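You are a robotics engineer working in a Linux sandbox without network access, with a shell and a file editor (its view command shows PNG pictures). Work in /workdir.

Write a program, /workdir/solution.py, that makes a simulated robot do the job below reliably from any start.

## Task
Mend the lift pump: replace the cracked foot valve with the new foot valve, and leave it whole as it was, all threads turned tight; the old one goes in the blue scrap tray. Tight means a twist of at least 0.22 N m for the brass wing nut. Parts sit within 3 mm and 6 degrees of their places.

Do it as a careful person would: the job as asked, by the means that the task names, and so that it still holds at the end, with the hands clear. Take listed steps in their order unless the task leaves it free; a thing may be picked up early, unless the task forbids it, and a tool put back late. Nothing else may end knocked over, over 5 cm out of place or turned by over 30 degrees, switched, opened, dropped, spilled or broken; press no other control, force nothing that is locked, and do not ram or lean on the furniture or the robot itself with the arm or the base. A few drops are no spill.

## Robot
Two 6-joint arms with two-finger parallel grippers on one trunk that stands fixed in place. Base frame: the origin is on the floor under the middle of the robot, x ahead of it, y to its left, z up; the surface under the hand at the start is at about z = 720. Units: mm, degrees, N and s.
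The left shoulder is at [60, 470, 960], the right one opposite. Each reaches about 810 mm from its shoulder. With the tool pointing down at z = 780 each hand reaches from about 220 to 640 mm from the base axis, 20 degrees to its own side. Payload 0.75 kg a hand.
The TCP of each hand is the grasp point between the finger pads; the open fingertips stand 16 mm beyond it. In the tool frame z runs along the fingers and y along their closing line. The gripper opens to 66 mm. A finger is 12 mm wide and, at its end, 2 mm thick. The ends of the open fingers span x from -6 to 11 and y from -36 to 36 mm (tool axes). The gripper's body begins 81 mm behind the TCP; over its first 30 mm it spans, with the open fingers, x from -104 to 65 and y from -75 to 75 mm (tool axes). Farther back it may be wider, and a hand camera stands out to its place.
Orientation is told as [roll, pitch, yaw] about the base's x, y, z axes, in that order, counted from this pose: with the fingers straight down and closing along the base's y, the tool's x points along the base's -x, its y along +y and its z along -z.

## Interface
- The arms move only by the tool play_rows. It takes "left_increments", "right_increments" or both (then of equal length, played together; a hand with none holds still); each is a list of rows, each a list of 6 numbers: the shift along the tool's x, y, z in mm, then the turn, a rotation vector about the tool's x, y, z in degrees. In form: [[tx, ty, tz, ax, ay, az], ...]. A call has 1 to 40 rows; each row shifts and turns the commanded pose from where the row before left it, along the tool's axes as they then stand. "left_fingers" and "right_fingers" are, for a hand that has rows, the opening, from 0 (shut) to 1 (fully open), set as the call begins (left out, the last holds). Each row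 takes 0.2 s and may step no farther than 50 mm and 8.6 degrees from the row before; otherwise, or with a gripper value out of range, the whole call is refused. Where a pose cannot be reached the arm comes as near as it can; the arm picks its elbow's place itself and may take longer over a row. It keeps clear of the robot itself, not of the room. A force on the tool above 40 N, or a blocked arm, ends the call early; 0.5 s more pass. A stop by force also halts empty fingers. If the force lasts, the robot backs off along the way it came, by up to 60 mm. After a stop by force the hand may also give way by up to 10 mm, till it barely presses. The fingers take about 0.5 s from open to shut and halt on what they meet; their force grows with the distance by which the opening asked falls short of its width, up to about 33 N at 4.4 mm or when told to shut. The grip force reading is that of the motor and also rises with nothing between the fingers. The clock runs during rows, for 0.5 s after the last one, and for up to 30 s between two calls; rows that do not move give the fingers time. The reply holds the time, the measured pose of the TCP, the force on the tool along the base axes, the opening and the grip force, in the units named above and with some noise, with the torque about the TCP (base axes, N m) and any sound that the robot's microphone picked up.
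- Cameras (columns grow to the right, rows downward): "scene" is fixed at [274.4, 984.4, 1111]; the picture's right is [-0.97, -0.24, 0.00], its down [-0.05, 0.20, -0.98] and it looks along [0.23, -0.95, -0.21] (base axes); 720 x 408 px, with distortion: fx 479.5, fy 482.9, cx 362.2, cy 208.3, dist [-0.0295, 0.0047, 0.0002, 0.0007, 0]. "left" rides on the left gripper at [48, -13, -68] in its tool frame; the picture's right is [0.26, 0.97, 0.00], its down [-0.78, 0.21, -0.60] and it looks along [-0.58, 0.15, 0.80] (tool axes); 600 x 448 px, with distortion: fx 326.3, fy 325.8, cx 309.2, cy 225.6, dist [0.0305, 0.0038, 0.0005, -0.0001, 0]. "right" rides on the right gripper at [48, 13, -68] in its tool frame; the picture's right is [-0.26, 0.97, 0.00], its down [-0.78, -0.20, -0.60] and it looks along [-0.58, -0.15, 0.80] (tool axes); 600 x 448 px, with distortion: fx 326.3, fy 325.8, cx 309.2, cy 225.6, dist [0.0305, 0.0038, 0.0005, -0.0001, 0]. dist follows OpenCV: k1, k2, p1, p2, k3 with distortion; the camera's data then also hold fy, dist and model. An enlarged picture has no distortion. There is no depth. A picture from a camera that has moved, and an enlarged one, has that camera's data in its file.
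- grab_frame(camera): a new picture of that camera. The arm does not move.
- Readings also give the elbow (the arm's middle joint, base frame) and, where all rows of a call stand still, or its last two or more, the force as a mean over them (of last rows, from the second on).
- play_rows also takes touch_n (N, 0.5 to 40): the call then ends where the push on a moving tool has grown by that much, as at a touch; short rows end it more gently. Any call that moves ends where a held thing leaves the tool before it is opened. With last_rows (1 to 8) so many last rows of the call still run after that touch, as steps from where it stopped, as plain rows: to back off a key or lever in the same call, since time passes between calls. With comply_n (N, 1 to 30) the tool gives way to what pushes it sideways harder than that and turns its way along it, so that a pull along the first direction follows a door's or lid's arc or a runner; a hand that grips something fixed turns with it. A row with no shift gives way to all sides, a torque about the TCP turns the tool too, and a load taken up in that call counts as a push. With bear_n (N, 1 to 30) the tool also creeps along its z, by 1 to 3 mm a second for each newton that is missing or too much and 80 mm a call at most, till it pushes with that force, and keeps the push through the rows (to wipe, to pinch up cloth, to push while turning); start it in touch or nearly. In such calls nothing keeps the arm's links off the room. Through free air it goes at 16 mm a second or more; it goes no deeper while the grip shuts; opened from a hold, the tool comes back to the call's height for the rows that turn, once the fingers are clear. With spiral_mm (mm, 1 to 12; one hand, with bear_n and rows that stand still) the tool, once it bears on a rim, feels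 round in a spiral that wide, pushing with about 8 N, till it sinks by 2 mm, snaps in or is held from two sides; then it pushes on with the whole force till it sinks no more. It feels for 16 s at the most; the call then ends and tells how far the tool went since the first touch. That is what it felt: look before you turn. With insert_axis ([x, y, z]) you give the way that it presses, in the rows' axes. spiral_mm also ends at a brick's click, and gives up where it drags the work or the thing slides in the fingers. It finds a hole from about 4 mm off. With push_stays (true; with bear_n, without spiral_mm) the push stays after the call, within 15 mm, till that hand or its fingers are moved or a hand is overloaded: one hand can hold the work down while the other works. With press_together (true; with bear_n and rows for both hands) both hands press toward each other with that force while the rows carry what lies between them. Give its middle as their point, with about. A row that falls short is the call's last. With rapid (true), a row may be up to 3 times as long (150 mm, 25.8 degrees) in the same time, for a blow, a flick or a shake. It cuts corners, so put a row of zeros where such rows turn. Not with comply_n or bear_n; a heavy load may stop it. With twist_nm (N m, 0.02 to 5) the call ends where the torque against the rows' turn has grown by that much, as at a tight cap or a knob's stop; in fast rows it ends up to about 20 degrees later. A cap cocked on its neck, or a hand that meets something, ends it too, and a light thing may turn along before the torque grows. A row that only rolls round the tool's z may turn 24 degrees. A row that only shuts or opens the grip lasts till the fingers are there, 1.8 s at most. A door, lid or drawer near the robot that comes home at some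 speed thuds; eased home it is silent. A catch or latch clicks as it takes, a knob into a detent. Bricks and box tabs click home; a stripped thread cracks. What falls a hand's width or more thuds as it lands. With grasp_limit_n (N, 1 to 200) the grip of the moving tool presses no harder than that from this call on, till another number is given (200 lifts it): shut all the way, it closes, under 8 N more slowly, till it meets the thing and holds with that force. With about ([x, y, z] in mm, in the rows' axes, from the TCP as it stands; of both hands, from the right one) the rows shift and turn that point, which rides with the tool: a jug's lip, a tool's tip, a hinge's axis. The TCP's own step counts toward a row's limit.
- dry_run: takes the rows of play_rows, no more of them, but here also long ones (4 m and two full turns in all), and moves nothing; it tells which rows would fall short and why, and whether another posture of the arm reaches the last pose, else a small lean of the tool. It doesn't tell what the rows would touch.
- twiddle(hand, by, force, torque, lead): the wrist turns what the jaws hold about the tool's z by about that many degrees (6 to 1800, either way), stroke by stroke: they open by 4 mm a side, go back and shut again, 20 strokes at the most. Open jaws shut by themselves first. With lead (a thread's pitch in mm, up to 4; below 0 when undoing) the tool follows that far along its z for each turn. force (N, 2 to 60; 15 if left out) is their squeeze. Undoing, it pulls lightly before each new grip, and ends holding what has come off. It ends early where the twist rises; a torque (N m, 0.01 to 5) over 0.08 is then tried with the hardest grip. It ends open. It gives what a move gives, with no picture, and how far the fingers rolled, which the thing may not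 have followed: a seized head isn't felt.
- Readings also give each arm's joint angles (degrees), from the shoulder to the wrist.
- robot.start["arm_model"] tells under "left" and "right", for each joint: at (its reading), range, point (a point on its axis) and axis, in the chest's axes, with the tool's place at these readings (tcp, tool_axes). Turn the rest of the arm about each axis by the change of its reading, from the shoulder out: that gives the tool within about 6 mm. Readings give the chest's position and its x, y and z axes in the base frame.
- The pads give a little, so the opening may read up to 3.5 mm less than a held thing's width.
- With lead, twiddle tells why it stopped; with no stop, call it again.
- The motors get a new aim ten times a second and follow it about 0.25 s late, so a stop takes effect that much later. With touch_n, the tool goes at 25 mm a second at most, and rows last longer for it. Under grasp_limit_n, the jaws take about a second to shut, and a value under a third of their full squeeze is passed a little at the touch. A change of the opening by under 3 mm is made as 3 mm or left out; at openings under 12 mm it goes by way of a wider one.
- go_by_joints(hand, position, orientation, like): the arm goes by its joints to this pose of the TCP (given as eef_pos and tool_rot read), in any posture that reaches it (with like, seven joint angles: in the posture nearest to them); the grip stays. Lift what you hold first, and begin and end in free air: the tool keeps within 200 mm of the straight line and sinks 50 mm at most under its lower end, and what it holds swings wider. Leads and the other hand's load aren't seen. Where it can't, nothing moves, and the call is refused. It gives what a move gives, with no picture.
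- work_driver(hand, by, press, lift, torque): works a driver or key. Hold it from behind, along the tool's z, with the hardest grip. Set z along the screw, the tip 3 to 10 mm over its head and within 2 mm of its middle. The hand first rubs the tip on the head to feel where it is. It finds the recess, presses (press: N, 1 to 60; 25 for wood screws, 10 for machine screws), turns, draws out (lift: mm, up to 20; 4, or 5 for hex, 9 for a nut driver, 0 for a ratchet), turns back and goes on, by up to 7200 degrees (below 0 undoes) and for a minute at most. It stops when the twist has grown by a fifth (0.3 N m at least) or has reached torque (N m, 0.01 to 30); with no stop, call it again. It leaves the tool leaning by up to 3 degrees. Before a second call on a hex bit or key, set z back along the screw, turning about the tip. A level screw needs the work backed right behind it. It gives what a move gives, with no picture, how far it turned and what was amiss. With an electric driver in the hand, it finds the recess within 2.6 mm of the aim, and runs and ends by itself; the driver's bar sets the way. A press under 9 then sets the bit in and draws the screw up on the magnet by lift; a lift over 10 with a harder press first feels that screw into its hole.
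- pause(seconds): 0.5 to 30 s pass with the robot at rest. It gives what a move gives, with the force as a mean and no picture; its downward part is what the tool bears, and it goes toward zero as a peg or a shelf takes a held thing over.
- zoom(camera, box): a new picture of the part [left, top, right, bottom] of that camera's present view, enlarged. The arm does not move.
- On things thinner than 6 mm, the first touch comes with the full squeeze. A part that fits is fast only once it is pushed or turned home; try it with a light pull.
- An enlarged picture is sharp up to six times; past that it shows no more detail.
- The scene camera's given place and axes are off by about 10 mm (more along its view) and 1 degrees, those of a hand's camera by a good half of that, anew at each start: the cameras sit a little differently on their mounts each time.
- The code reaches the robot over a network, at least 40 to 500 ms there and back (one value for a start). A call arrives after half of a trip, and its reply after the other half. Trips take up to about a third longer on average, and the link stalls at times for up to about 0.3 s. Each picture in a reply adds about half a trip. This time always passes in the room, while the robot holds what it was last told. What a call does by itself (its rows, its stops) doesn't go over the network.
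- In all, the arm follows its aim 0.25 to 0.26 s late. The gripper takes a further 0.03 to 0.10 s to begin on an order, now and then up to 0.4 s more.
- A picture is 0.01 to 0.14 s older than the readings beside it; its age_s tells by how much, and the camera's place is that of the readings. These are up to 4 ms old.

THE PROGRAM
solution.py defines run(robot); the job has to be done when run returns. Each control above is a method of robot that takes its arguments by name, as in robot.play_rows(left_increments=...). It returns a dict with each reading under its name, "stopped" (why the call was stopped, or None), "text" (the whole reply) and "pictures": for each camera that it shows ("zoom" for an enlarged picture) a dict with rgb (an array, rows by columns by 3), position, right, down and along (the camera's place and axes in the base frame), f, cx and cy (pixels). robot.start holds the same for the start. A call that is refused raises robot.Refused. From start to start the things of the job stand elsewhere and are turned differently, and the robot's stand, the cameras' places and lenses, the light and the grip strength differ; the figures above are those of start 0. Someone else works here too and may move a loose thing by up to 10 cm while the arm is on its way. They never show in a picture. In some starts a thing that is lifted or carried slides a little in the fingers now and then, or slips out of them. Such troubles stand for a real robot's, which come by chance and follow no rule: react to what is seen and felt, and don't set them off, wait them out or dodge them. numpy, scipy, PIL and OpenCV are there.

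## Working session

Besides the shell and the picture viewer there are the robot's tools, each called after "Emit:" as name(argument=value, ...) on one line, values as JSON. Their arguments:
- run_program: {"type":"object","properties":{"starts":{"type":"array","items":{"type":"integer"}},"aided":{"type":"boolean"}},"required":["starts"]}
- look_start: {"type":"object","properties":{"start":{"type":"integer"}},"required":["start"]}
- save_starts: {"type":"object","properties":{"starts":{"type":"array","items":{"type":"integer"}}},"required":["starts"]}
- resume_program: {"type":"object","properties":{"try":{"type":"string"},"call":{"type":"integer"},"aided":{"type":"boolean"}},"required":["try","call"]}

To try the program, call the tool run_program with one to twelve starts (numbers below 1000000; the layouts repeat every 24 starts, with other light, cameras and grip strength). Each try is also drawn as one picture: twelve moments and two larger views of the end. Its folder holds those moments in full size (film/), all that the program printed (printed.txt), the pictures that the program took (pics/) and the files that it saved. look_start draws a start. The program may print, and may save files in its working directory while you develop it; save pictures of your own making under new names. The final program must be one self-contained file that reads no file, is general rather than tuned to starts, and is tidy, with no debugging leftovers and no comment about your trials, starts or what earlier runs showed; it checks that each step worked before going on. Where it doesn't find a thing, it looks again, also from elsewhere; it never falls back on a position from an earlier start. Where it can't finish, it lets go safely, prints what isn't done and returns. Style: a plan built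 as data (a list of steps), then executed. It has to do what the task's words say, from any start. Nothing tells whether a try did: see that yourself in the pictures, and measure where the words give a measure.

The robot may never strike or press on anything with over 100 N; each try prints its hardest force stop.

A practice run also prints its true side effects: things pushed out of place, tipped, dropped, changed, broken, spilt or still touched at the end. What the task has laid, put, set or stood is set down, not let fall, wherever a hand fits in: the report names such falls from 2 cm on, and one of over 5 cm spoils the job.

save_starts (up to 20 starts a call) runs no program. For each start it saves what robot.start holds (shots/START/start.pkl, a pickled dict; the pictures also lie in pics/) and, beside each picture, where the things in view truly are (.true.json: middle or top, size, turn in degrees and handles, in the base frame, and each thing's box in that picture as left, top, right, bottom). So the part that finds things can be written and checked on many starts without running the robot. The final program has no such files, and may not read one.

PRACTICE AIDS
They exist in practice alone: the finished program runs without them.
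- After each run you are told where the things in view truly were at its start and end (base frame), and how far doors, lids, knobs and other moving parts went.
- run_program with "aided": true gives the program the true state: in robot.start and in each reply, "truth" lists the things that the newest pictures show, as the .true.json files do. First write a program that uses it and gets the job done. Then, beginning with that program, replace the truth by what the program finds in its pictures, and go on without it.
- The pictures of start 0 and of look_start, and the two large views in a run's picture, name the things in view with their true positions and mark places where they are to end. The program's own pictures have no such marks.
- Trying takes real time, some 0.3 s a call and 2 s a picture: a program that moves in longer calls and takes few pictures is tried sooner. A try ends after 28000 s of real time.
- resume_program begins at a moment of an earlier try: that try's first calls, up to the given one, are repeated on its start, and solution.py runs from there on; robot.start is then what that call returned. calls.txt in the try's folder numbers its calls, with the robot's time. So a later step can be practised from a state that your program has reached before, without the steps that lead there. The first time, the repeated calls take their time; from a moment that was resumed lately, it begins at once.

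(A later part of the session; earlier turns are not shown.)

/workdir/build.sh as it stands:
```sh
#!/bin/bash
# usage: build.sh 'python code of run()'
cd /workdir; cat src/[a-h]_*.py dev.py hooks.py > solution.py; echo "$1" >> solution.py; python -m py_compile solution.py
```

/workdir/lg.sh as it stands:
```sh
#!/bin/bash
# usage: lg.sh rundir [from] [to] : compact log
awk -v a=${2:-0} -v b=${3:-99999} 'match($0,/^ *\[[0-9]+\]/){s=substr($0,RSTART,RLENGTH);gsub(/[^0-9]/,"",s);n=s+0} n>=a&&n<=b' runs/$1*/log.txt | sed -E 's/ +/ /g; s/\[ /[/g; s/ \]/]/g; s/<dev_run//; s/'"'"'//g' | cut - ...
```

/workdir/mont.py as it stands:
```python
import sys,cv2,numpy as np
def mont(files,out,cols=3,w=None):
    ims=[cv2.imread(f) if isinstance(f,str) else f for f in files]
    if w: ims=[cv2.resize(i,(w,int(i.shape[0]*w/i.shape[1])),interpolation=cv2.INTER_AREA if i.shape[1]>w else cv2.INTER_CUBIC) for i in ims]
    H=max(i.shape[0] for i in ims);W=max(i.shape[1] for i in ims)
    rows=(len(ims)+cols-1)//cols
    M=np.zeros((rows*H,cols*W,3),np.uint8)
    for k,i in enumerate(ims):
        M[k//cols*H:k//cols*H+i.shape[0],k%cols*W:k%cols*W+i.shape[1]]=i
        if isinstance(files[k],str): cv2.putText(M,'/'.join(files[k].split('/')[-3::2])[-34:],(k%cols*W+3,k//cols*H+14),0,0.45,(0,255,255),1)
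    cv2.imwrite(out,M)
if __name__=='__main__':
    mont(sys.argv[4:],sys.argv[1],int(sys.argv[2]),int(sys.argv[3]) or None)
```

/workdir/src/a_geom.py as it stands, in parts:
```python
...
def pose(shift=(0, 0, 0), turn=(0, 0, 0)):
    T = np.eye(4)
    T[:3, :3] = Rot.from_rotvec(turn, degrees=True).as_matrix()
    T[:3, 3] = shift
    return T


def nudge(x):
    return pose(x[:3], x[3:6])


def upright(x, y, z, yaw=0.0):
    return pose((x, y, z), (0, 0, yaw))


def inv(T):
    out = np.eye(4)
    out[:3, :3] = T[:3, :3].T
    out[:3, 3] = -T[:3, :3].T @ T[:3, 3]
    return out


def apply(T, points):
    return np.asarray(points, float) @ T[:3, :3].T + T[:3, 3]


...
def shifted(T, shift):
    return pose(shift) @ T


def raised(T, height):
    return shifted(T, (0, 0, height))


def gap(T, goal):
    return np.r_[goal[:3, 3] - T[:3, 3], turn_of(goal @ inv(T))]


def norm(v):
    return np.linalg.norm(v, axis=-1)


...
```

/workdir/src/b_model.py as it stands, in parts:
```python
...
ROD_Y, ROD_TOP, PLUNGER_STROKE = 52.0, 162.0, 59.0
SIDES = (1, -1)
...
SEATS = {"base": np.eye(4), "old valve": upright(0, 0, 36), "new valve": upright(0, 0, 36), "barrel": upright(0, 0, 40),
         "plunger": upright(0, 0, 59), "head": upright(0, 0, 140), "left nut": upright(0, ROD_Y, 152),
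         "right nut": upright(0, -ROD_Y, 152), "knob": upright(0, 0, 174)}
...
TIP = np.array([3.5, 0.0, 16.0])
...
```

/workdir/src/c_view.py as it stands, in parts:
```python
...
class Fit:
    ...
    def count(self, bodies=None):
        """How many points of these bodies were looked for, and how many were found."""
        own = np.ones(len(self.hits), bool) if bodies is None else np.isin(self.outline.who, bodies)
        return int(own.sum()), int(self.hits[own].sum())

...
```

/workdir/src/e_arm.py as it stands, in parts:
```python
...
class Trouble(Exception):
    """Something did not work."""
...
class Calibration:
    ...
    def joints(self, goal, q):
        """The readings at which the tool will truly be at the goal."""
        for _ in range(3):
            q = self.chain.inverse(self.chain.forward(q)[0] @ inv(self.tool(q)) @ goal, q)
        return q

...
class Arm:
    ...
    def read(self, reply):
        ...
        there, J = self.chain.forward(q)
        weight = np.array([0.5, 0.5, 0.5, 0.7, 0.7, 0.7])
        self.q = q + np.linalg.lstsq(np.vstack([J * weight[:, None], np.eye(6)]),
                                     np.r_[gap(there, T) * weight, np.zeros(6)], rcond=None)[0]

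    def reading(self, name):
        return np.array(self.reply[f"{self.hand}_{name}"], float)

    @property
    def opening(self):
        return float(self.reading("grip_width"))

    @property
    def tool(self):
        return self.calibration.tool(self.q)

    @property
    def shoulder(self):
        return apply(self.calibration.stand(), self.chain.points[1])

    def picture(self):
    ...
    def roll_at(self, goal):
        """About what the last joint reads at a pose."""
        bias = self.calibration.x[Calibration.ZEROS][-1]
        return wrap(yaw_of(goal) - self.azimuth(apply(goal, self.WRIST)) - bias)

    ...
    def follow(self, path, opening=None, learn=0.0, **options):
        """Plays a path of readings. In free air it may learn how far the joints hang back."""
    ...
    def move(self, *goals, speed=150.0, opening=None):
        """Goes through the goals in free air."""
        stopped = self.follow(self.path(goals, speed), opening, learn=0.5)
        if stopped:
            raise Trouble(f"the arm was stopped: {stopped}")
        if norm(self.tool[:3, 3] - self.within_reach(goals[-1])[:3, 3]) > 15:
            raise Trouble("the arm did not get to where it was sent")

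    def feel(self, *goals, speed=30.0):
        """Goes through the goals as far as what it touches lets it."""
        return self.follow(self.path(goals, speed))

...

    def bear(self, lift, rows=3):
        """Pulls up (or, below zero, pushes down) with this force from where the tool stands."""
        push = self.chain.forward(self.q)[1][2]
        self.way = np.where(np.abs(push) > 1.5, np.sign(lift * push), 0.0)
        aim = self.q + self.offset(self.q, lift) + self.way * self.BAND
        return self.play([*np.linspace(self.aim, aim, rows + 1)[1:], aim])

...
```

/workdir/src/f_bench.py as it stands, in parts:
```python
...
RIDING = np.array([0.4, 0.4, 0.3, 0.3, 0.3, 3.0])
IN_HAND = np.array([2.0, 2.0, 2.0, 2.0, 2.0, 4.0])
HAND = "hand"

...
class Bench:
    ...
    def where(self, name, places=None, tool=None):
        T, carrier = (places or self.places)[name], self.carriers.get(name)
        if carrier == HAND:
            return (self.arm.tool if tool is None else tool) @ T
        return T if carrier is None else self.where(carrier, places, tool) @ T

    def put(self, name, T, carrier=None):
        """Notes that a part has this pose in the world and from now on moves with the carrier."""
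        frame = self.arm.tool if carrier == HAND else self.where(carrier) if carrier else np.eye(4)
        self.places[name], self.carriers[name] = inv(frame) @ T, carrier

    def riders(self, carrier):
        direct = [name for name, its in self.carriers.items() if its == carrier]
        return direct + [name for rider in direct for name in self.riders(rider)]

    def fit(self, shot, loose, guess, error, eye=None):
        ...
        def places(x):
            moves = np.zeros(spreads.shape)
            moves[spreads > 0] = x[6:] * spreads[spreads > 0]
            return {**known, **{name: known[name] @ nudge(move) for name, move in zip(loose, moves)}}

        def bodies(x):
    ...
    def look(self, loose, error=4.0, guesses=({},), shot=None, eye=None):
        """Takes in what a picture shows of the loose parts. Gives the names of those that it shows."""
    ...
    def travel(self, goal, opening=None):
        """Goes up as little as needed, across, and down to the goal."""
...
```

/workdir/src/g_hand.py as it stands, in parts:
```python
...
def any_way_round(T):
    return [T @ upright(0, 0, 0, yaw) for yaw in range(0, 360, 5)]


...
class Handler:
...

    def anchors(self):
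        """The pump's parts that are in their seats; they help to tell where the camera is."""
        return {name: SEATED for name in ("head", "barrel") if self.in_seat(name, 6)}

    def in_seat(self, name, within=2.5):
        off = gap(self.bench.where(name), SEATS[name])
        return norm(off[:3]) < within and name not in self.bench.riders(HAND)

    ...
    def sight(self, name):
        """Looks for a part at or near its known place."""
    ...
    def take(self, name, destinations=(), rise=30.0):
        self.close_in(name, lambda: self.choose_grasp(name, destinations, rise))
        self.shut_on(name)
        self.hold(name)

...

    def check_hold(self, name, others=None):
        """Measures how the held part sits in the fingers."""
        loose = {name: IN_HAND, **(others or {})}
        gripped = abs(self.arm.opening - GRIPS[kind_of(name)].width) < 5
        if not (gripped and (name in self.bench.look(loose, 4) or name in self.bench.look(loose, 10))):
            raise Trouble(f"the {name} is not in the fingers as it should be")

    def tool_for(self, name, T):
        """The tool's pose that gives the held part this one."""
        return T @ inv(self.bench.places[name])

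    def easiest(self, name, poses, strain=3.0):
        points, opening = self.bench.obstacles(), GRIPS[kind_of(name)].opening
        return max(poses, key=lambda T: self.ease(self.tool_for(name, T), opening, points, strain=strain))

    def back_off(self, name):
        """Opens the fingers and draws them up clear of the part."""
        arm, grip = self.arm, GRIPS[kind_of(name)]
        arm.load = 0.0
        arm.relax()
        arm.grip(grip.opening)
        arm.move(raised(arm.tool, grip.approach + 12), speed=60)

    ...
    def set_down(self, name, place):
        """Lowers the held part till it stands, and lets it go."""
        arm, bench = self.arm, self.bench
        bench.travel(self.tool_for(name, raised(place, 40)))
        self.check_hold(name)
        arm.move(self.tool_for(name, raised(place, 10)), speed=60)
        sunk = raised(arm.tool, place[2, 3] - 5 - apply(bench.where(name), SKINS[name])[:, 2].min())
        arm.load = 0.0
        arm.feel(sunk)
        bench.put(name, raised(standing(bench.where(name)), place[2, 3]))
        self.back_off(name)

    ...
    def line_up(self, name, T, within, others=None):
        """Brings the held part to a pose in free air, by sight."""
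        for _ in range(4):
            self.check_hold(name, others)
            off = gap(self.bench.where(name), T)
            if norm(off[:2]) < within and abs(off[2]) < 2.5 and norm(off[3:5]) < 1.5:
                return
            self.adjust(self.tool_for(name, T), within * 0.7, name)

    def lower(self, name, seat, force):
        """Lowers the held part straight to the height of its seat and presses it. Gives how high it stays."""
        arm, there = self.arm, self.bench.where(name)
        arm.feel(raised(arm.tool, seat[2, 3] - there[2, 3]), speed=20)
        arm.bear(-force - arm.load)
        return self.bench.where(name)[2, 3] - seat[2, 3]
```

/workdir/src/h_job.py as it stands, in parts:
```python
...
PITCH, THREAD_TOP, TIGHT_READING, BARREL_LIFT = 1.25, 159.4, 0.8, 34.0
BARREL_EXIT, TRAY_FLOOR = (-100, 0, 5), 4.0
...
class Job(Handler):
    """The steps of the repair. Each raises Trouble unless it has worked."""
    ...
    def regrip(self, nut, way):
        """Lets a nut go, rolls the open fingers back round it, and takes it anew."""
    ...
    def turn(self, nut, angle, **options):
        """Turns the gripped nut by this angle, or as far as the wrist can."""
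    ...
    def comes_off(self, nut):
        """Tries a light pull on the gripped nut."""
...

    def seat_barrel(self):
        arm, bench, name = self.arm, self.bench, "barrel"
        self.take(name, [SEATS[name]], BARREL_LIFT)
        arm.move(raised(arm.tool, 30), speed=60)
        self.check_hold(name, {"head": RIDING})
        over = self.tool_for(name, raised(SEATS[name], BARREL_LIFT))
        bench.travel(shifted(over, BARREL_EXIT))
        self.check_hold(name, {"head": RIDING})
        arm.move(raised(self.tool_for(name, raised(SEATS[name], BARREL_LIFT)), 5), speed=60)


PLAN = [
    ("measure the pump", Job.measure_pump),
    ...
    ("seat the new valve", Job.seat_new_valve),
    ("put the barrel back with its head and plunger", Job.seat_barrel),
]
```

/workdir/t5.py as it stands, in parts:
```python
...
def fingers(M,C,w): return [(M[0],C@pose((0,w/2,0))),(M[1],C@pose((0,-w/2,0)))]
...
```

```bash
cd /workdir && python - <<'E'
def sub(path,old,new):
    s=open(path).read();assert s.count(old)==1,(path,old,s.count(old));open(path,'w').write(s.replace(old,new))
sub('src/f_bench.py','''IN_HAND = np.array([2.0, 2.0, 2.0, 2.0, 2.0, 4.0])
''','''HANGING = np.array([0.7, 0.7, 3.0, 1.5, 0.5, 2.0])
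IN_HAND = np.array([2.0, 0.8, 2.0, 1.0, 2.5, 4.0])  # in the tool's axes, at the fingertips
''')
sub('src/f_bench.py','''            return {**known, **{name: known[name] @ nudge(move) for name, move in zip(loose, moves)}}
''','''            return {**known, **{name: pose(TIP) @ nudge(move) @ pose(-TIP) @ known[name] if loose[name] is IN_HAND
                                else known[name] @ nudge(move) for name, move in zip(loose, moves)}}
''')
sub('src/g_hand.py','''    def check_hold(self, name, others=None):
        """Measures how the held part sits in the fingers."""
        loose = {name: IN_HAND, **(others or {})}
''','''    def check_hold(self, others=None):
        """Measures how the held part sits in the fingers."""
        name = self.held
        loose = {name: IN_HAND, **({"head": RIDING} if name == "barrel" else {}), **(others or {})}
''')
sub('src/g_hand.py','''        return T @ inv(self.bench.places[name])
''','''        return T @ inv(self.bench.where(name, tool=np.eye(4)))
''')
sub('src/g_hand.py','''    def anchors(self):''','''    @property
    def held(self):
        return next(iter(self.bench.riders(HAND)), None)

    def anchors(self):''')
sub('src/g_hand.py','''        self.check_hold(name)
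        arm.move(self.tool_for(name, raised(place, 10))''','''        self.check_hold()
        arm.move(self.tool_for(name, raised(place, 10))''')
sub('src/g_hand.py','''            self.check_hold(name, others)
            off = gap(self.bench.where(name), T)
            if norm(off[:2]) < within and abs(off[2]) < 2.5 and norm(off[3:5]) < 1.5:''','''            self.check_hold(others)
            off = gap(self.bench.where(name), T)
            if norm(off[:2]) < within and abs(off[2]) < 2.5 and norm(off[3:]) < 1.5:''')
sub('src/e_arm.py','''    def bear(self, lift, rows=3):''','''    def circle(self, radius, push=0.0):
        """Rubs round in a widening spiral, pushing down with this force, and comes back to the middle."""
        tool, turns, load = self.tool, np.arange(1, 25) / 8, self.load
        reach = radius * np.minimum(0.25 + turns / 2.5, (3 - turns) * 2).clip(0, 1)
        goals = [shifted(tool, (r * np.cos(a), r * np.sin(a), 0)) for r, a in zip(reach, 2 * np.pi * turns)]
        self.load = -push if push else load
        self.follow([self.calibration.joints(goal, self.q) for goal in goals])
        self.load = load

    def bear(self, lift, rows=3):''')
s=open('src/h_job.py').read()
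import re
s=re.sub(r'self\.check_hold\((?:"[a-z ]+"|name|nut)(?:, \{"head": RIDING\})?\)','self.check_hold()',s)
a=s.index('    def seat_barrel');b=s.index('PLAN = [')
s=s[:a]+'''    def head_is_threaded(self):
        """Whether both ears of the head are down over the tie rods, not hanging on their ends."""
        if "head" not in self.bench.look({"head": HANGING}, 5):
            raise Trouble("the head is not seen")
        return apply(self.bench.where("head"), [(0, side * ROD_Y, 0) for side in SIDES])[:, 2].max() < ROD_TOP - 2

    def thread_head(self):
        """Lowers the barrel till the head that rides on it has taken both tie rods."""
        arm, bench = self.arm, self.bench
        for _ in range(5):
            self.line_up("head", upright(0, 0, ROD_TOP + 6), 0.8)
            over, riding = arm.tool, bench.places["head"]
            arm.feel(raised(over, ROD_TOP - 6 - bench.where("head")[2, 3]), speed=20)
            for radius in (2.0, 3.5, None):
                if self.head_is_threaded():
                    return
                if radius:
                    arm.circle(radius)
            arm.feel(over)
            bench.places["head"] = riding
        raise Trouble("the head does not go over the tie rods")

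    def seat_barrel(self):
        arm, bench, name = self.arm, self.bench, "barrel"
        self.take(name, [SEATS[name]], BARREL_LIFT)
        arm.move(raised(arm.tool, 30), speed=60)
        self.check_hold()
        over = raised(SEATS["head"], BARREL_LIFT)
        bench.travel(shifted(self.tool_for("head", over), BARREL_EXIT))
        self.check_hold()
        arm.move(raised(self.tool_for("head", over), 5), speed=60)
        self.seat_barrel2()

    def seat_barrel2(self):
        arm, bench, name = self.arm, self.bench, "barrel"
        self.thread_head()
        arm.feel(self.tool_for(name, raised(SEATS[name], 12)), speed=20)
        high = self.lower(name, SEATS[name], 6)
        for radius in (2.0, 4.0):
            if high > 2.5:
                arm.circle(radius, 6)
                high = self.lower(name, SEATS[name], 6)
        self.check_hold()
        for part in ("head", "plunger", name):
            bench.put(part, bench.where(part))
        self.back_off(name)
        self.sight("head")
        self.sight(name)


'''+s[b:]
open('src/h_job.py','w').write(s)
E
./build.sh 'def run(robot):
    j=restore(robot,"/workdir/runs/019_start0/ck_x.pkl");b=j.bench
    H=b.where("head");b.put("barrel",H@upright(0,0,-100,-2),HAND);b.put("head",H,"barrel")
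    try: j.seat_barrel2()
    except Exception: log(traceback.format_exc())
    peek(j,(0,0,120),110,"seat");ckpt(j,"x")'
```

```text
(no output)
```

Emit:
resume_program(try="019_start0", call=384, aided=true)

```text
start 0: the program ran to its end; ended at 690 s after 17 calls; force stops 0; side effects: none; picture: runs/020_start0/film.png
truly, at the start (base frame, mm): new foot valve middle [396.0, 290.0, 732.0], turned -60.0 degrees; pump barrel middle [532.0, 280.0, 810.0], turned -90.0 degrees; pump plunger middle [555.0, 280.0, 844.0], turned -90.0 degrees; pump head middle [555.0, 280.0, 872.0], turned -90.0 degrees; brass wing nut middle [555.0, 332.0, 884.0], turned -90.0 degrees; brass wing nut middle [555.0, 228.0, 884.0], turned -90.0 degrees; red pump knob middle [555.0, 280.0, 913.0], turned -90.0 degrees; brass bush middle [375.0, -546.0, 731.0], turned -90.0 degrees; brass bush middle [445.0, -540.0, 731.0], turned -90.0 degrees; pale roller middle [570.0, -547.0, 793.0], turned -90.0 degrees; brass bush middle [375.0, -614.0, 731.0], turned -90.0 degrees; brass bush middle [445.0, -608.0, 731.0], turned -90.0 degrees; pale roller middle [570.0, -625.0, 793.0], turned -90.0 degrees; brass bush middle [445.0, -676.0, 731.0], turned -90.0 degrees; brass bush middle [375.0, -682.0, 731.0], turned -90.0 degrees; roller holder middle [570.0, -625.0, 734.0], turned -90.0 degrees
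truly, at the end (base frame, mm): pump barrel middle [531.0, 279.0, 810.0], turned -90.0 degrees; pump plunger middle [554.0, 279.0, 845.0], turned -90.0 degrees; pump head middle [554.0, 279.0, 872.0], turned -90.0 degrees; brass wing nut middle [517.0, 456.0, 733.0], turned 60.0 degrees; brass wing nut middle [421.0, 166.0, 733.0], turned 32.0 degrees; red pump knob middle [417.0, 397.0, 738.0], turned -90.0 degrees; cracked foot valve middle [493.0, -24.0, 736.0], turned -107.0 degrees; blue scrap tray top [480.0, -40.0, 724.0], turned -90.0 degrees; leaflet middle [775.0, 307.0, 853.0], turned -95.0 degrees; brass bush middle [375.0, -546.0, 731.0], turned -90.0 degrees; brass bush middle [445.0, -540.0, 731.0], turned -90.0 degrees; pale roller middle [570.0, -547.0, 793.0], turned -90.0 degrees; brass bush middle [375.0, -614.0, 731.0], turned -90.0 degrees; brass bush middle [445.0, -608.0, 731.0], turned -90.0 degrees; pale roller middle [570.0, -625.0, 793.0], turned -90.0 degrees; brass bush middle [445.0, -676.0, 731.0], turned -90.0 degrees
```

```bash
cd /workdir && W=220 ./lg.sh 020 | grep -v "truth pump plunger"; python mont.py v/m.png 3 600 runs/020_start0/f0*.jpg runs/020_start0/z*.png
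```

```text
[385] LOOK check_hold [barrel, head, base] cam [0.27 0.26 -0.04 -0.08 0.08 0.06] {barrel: (83, 36), head: (270, 160), plunger: (67, 1), base: (81, 59)} 0.4s
 barrel [-0.21 2.83 79.06 -3.38] tilt [-0.26 -0.96] hold [1.97 -0.12 101.34] [0.1 0.11]
 head [-0.74 1.06 179.08 -1.09] tilt [-0.22 -0.94]
 truth pump barrel [-23. 4.] z [78. 179.] yaw -3.0 tilt 1
 truth pump head [0. 1.] z [177. 204.] yaw -1.0 tilt 1
[386] t=671 settle<adjust<line_up tips [1.13 -1.25 151.9] yaw -90 q6 -70 lean 0.3 lag [0.57 -0.52 0.25 0.01 -0.32 0.42] F [2 -1 -2] Tz -0.1 w 55.6
[387] t=674 settle<adjust<line_up tips [0.83 -2.34 153.94] yaw -90 q6 -70 lean 0.4 lag [0.49 -0.64 0.63 0.16 -0.57 0.26] F [2 1 -2] Tz -0.08 w 55.6
[388] t=676 settle<adjust<line_up tips [-0.29 -2.01 152.5] yaw -90 q6 -70 lean 0.2 lag [0.47 -0.65 0.47 0.19 -0.47 0.12] F [1 0 -1] Tz -0.04 w 55.6
[389] LOOK check_hold [barrel, head, base] cam [0.17 0.08 -0.01 0.01 -0.01 0.02] {barrel: (82, 40), head: (266, 168), plunger: (66, 1), base: (90, 67)} 0.3s
 barrel [0.08 0.44 67.3 -2.] tilt [-0.11 -0.12] hold [2.15 0.03 101.26] [0.09 0.]
 head [-0.13 0.12 167.35 0.42] tilt [0. -0.11]
 truth pump barrel [-23. 1.] z [66. 167.] yaw -2.0 tilt 0
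 truth pump head [0. 0.] z [166. 191.] yaw 0.0 tilt 0
[390] t=678 feel<thread_head<seat_barrel2 tips [0.27 -2.07 141.94] yaw -90 q6 -70 lean 0.2 lag [0.49 -0.61 0.57 0.16 -0.5 0.14] F [1 0 -1] Tz 0.02 w 55.6
[391] LOOK head_is_threaded [head, base] cam [0.06 0.02 -0.08 0.03 -0.03 -0.01] {head: (270, 170), base: (98, 72)} 0.2s
 head [0.23 0.1 156.75 0.12] tilt [0.02 -0.13]
 truth pump head [0. 0.] z [156. 180.] yaw 0.0 tilt 0
[392] t=680 feel<seat_barrel2 tips [-0.44 -3.26 138.86] yaw -88 q6 -68 lean 0.0 lag [0.4 -0.52 0.57 0.31 -0.67 0.19] F [1 0 -2] Tz -0.08 w 55.6
[393] t=682 feel<lower<seat_barrel2 tips [-0.25 -3.66 126.11] yaw -88 q6 -68 lean 0.1 lag [0.45 -0.75 0.86 0.41 -0.84 -0.05] F [2 -1 -1] Tz -0.02 w 55.6
[394] t=684 bear<lower<seat_barrel2 tips [-0.31 -3.57 125.8] yaw -88 q6 -68 lean 0.1 lag [0.14 0.67 1.28 0.06 -0.27 -0.16] F [0 -1 8] Tz -0.02 w 55.6
[395] LOOK check_hold [barrel, head, base] cam [0.22 0.08 -0.05 0.01 -0.05 -0.03] {barrel: (79, 35), head: (276, 174), plunger: (61, 0), base: (119, 91)} 0.3s
 barrel [-0.3 -1.17 40.68 0.55] tilt [0.06 0.24] hold [2.34 0.24 101.19] [0.26 -0.11]
 head [-0.2 -0.73 140.69 0.35] tilt [0.24 0.16]
 truth pump barrel [-24. -1.] z [40. 140.] yaw 0.0 tilt 0
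 truth pump head [0. -1.] z [140. 164.] yaw 0.0 tilt 0
[396] t=685 bear<relax<back_off<seat_barrel2 tips [-0.84 -3.51 126.06] yaw -88 q6 -68 lean 0.4 lag [0.13 -0.73 0.41 0.15 -0.49 -0.16] F [-3 1 -2] Tz 0.03 w 55.6
[397] t=687 grip<back_off<seat_barrel2 tips [-0.75 -3.51 126.06] yaw -88 q6 -68 lean 0.3 lag [0.14 -0.73 0.42 0.15 -0.48 -0.16] F [2 -2 0] Tz 0.0 w 66.1
[398] t=689 move<back_off<seat_barrel2 tips [-0.67 -3.2 170.42] yaw -88 q6 -68 lean 0.8 lag [0.17 -1.92 0.41 0.19 -0.58 0.06] F [-2 1 -5] Tz -0.03 w 66.1
[399] LOOK sight [head, barrel, base] cam [-0.13 -0.5 0.21 -0.1 -0.09 -0.01] {head: (205, 167), barrel: (69, 43), base: (129, 111)} 0.2s
 head [-0.43 -0.4 140.3 -0.27] tilt [0.11 -0.]
 truth pump head [-1. -1.] z [140. 164.] yaw 0.0 tilt 0
[400] LOOK sight [barrel, head, base] cam [0.03 -0.2 -0.02 -0.05 -0.02 0.02] {barrel: (70, 42), head: (204, 168), base: (128, 108)} 0.2s
 barrel [-0.31 -0.45 40.07 0.85] tilt [-0.03 -0.1]
 truth pump barrel [-24. -1.] z [40. 140.] yaw 0.0 tilt 0
CKPT x call 401
```

View /workdir/v/m.png

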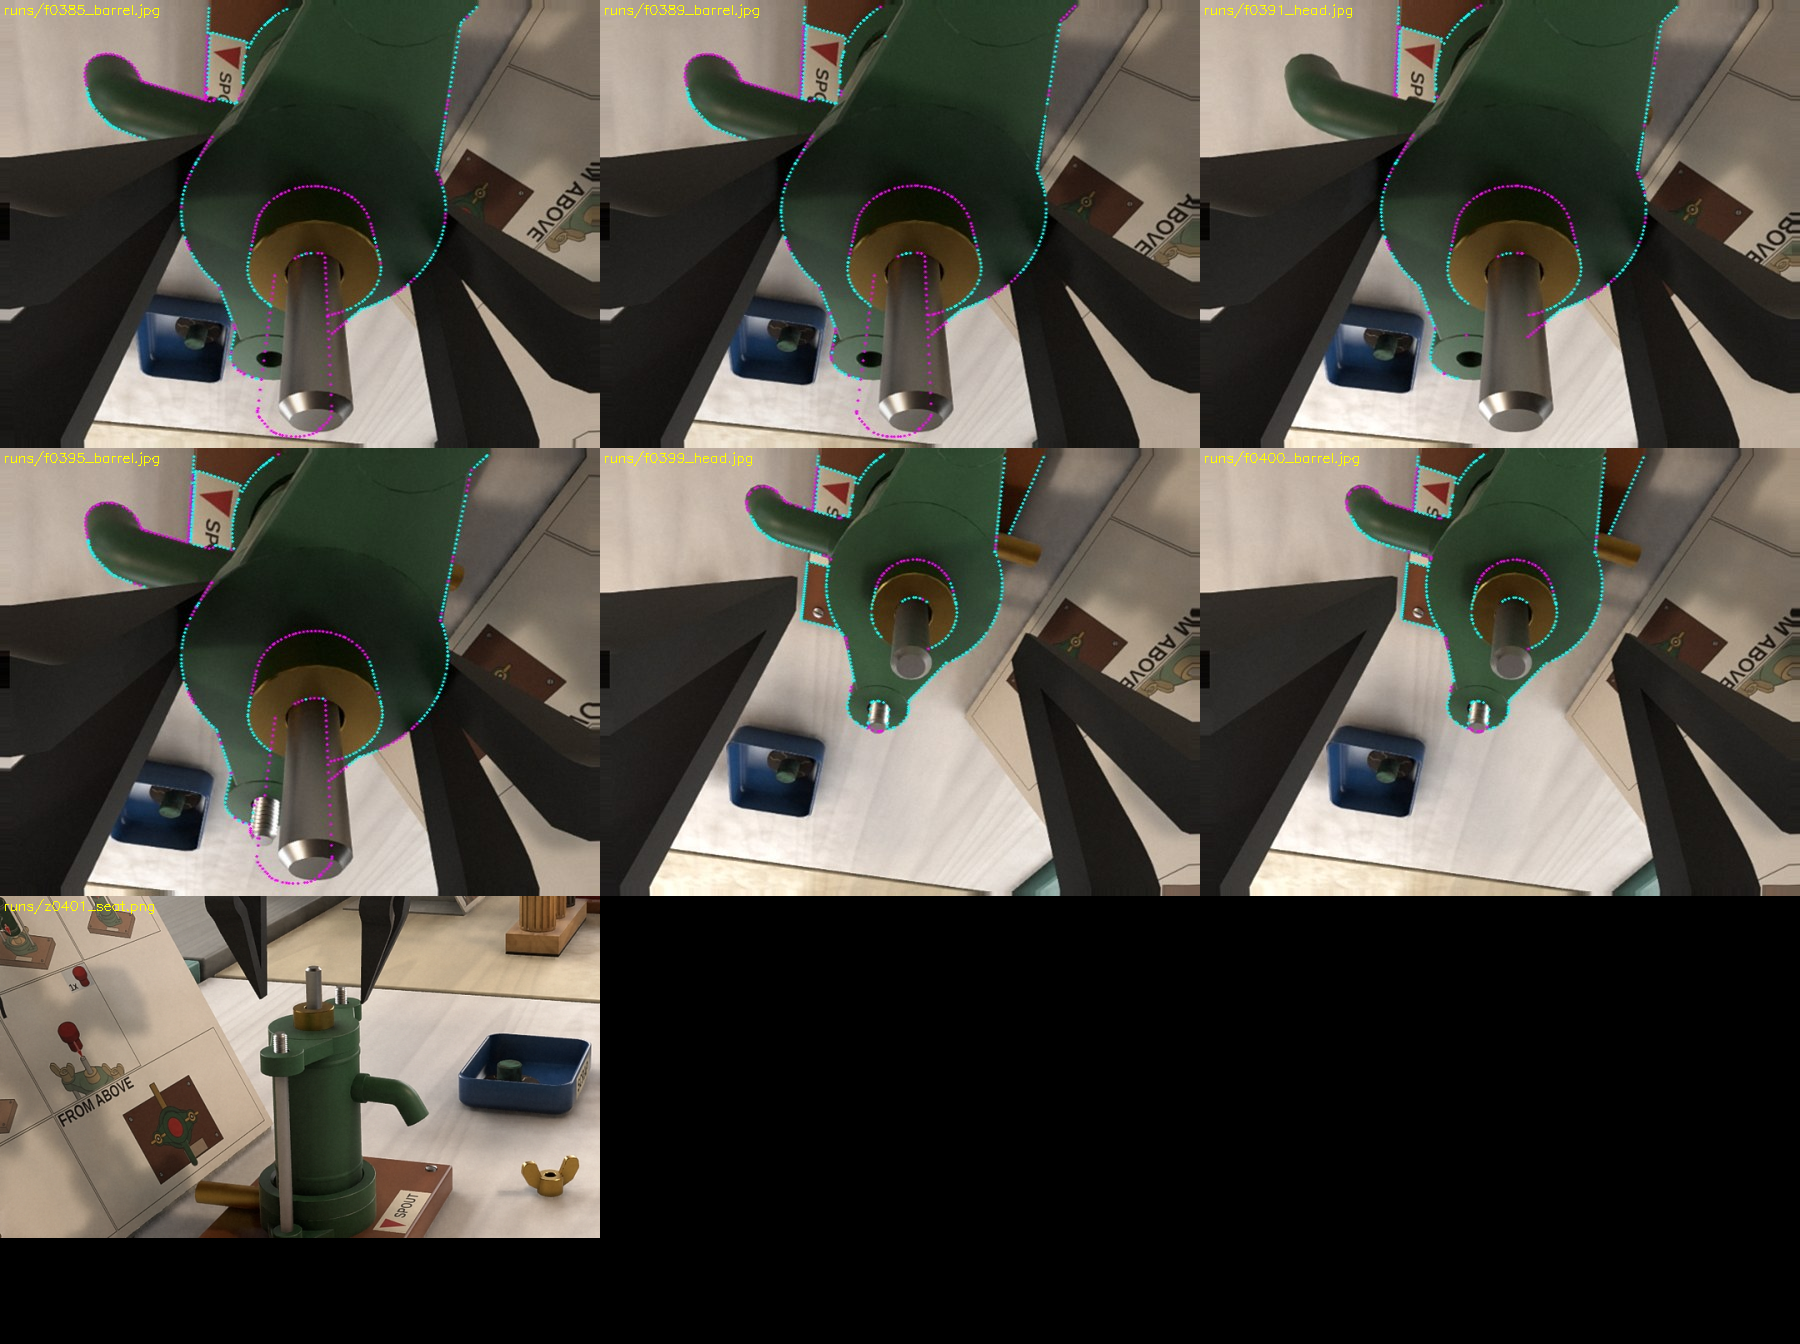

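```bash
cd /workdir && python - <<'E'
def sub(path,old,new):
    s=open(path).read();assert s.count(old)==1,(path,old,s.count(old));open(path,'w').write(s.replace(old,new))
sub('src/h_job.py','''        self.seat_barrel2()

    def seat_barrel2(self):
        arm, bench, name = self.arm, self.bench, "barrel"
''','')
sub('src/h_job.py','''        self.sight("head")
        self.sight(name)

''','''        self.sight("head")
        self.sight(name)

    def start_nut(self, nut):
        """Sets a nut on its tie rod and turns it till the thread holds."""
        arm, bench = self.arm, self.bench
        self.take(nut)
        arm.move(raised(arm.tool, 25), speed=60)
        self.check_hold()
        ways = any_way_round(upright(*SEATS[nut][:2, 3], THREAD_TOP))
        start = self.easiest(nut, [T for T in ways if 60 < arm.roll_at(self.tool_for(nut, T)) < 160])
        bench.travel(self.tool_for(nut, raised(start, 25)))
        for _ in range(4):
            self.line_up(nut, raised(start, 8), 0.8, self.anchors())
            if self.lower(nut, start, 6) > 1.3:
                arm.circle(2.0, 6)
            for a in (15, 15, 30, 60, 90):
                arm.bear(-6)
                self.turn(nut, -a)
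                if not self.comes_off(nut):
                    return
                self.line_up(nut, raised(start, 8), 0.8, self.anchors())
                self.lower(nut, start, 6)
        raise Trouble(f"the {nut} does not take its thread")

    def is_tight(self, nut):
        """Turns the gripped nut on in small steps till the wrist feels the full twist."""
        for _ in range(20):
            if abs(self.arm.reading("wrist_torque")[2]) > TIGHT_READING:
                return True
            self.turn(nut, -4)
        return False

    def screw_down(self, nut):
        arm, bench = self.arm, self.bench
        for _ in range(20):
            self.regrip(nut, -1)
            near = bench.where(nut)[2, 3] < SEATS[nut][2, 3] + 1.5
            if self.turn(nut, -180, step=10 if near else 23, twist_nm=0.25) and self.is_tight(nut):
                break
        else:
            raise Trouble(f"the {nut} does not get tight")
        self.back_off(nut)
        if not (self.sight(nut) and self.in_seat(nut, 1.5)):
            raise Trouble(f"the {nut} is tight but not down")

    def push_knob_on(self):
        arm, bench, name = self.arm, self.bench, "knob"
        self.take(name, any_way_round(SEATS[name]))
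        arm.move(raised(arm.tool, 25), speed=60)
        self.check_hold()
        seat = self.easiest(name, any_way_round(SEATS[name]))
        bench.travel(self.tool_for(name, raised(seat, 40)))
        self.line_up(name, raised(seat, 22), 0.8, self.anchors())
        arm.feel(self.tool_for(name, raised(seat, 14)), speed=20)
        for force in (5, 10, 15, 20, 25, 30):
            arm.bear(-force, 4)
            self.check_hold()
        bench.put(name, bench.where(name))
        self.back_off(name)
        self.sight(name)

''')
sub('src/h_job.py','''Job.seat_barrel),
''','''Job.seat_barrel),
    ("start the left wing nut", Job.start_nut, "left nut"),
    ("screw the left wing nut tight", Job.screw_down, "left nut"),
    ("start the right wing nut", Job.start_nut, "right nut"),
    ("screw the right wing nut tight", Job.screw_down, "right nut"),
    ("push the knob on", Job.push_knob_on),
''')
E
./build.sh 'def run(robot):
    j=restore(robot,"/workdir/runs/020_start0/ck_x.pkl");j.bench.put("plunger",SEATS["plunger"]);ckpt(j,"y")
    j=dev_run(robot,"ck_y.pkl",10,14)
    peek(j,(0,0,120),110,"seat");ckpt(j,"x")'
```

```text
(no output)
```

Emit:
resume_program(try="020_start0", call=401, aided=true)

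```text
start 0: the program ran to its end; ended at 1447 s after 443 calls; force stops 0; side effects: none; picture: runs/021_start0/film.png
truly, at the start (base frame, mm): new foot valve middle [396.0, 290.0, 732.0], turned -60.0 degrees; pump barrel middle [532.0, 280.0, 810.0], turned -90.0 degrees; pump plunger middle [555.0, 280.0, 844.0], turned -90.0 degrees; pump head middle [555.0, 280.0, 872.0], turned -90.0 degrees; brass wing nut middle [555.0, 332.0, 884.0], turned -90.0 degrees; brass wing nut middle [555.0, 228.0, 884.0], turned -90.0 degrees; red pump knob middle [555.0, 280.0, 913.0], turned -90.0 degrees; brass bush middle [375.0, -546.0, 731.0], turned -90.0 degrees; brass bush middle [445.0, -540.0, 731.0], turned -90.0 degrees; pale roller middle [570.0, -547.0, 793.0], turned -90.0 degrees; brass bush middle [375.0, -614.0, 731.0], turned -90.0 degrees; brass bush middle [445.0, -608.0, 731.0], turned -90.0 degrees; pale roller middle [570.0, -625.0, 793.0], turned -90.0 degrees; brass bush middle [445.0, -676.0, 731.0], turned -90.0 degrees; brass bush middle [375.0, -682.0, 731.0], turned -90.0 degrees; roller holder middle [570.0, -625.0, 734.0], turned -90.0 degrees
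truly, at the end (base frame, mm): pump barrel middle [531.0, 279.0, 810.0], turned -90.0 degrees; pump plunger middle [555.0, 280.0, 845.0], turned -90.0 degrees; pump head middle [555.0, 281.0, 874.0], turned -91.0 degrees; brass wing nut middle [555.0, 332.0, 883.0], turned -16.0 degrees; brass wing nut middle [555.0, 228.0, 892.0], turned 176.0 degrees; red pump knob middle [417.0, 397.0, 738.0], turned -90.0 degrees; cracked foot valve middle [493.0, -24.0, 736.0], turned -107.0 degrees; leaflet middle [775.0, 307.0, 853.0], turned -95.0 degrees; brass bush middle [375.0, -546.0, 731.0], turned -90.0 degrees; brass bush middle [445.0, -540.0, 731.0], turned -90.0 degrees; pale roller middle [570.0, -547.0, 793.0], turned -90.0 degrees; brass bush middle [375.0, -614.0, 731.0], turned -90.0 degrees; brass bush middle [445.0, -608.0, 731.0], turned -90.0 degrees; blue scrap tray middle [480.0, -40.0, 734.0], turned -90.0 degrees; pale roller middle [570.0, -625.0, 793.0], turned -90.0 degrees; brass bush middle [445.0, -676.0, 731.0], turned -90.0 degrees
failed 13 screw the right wing nut tight
```

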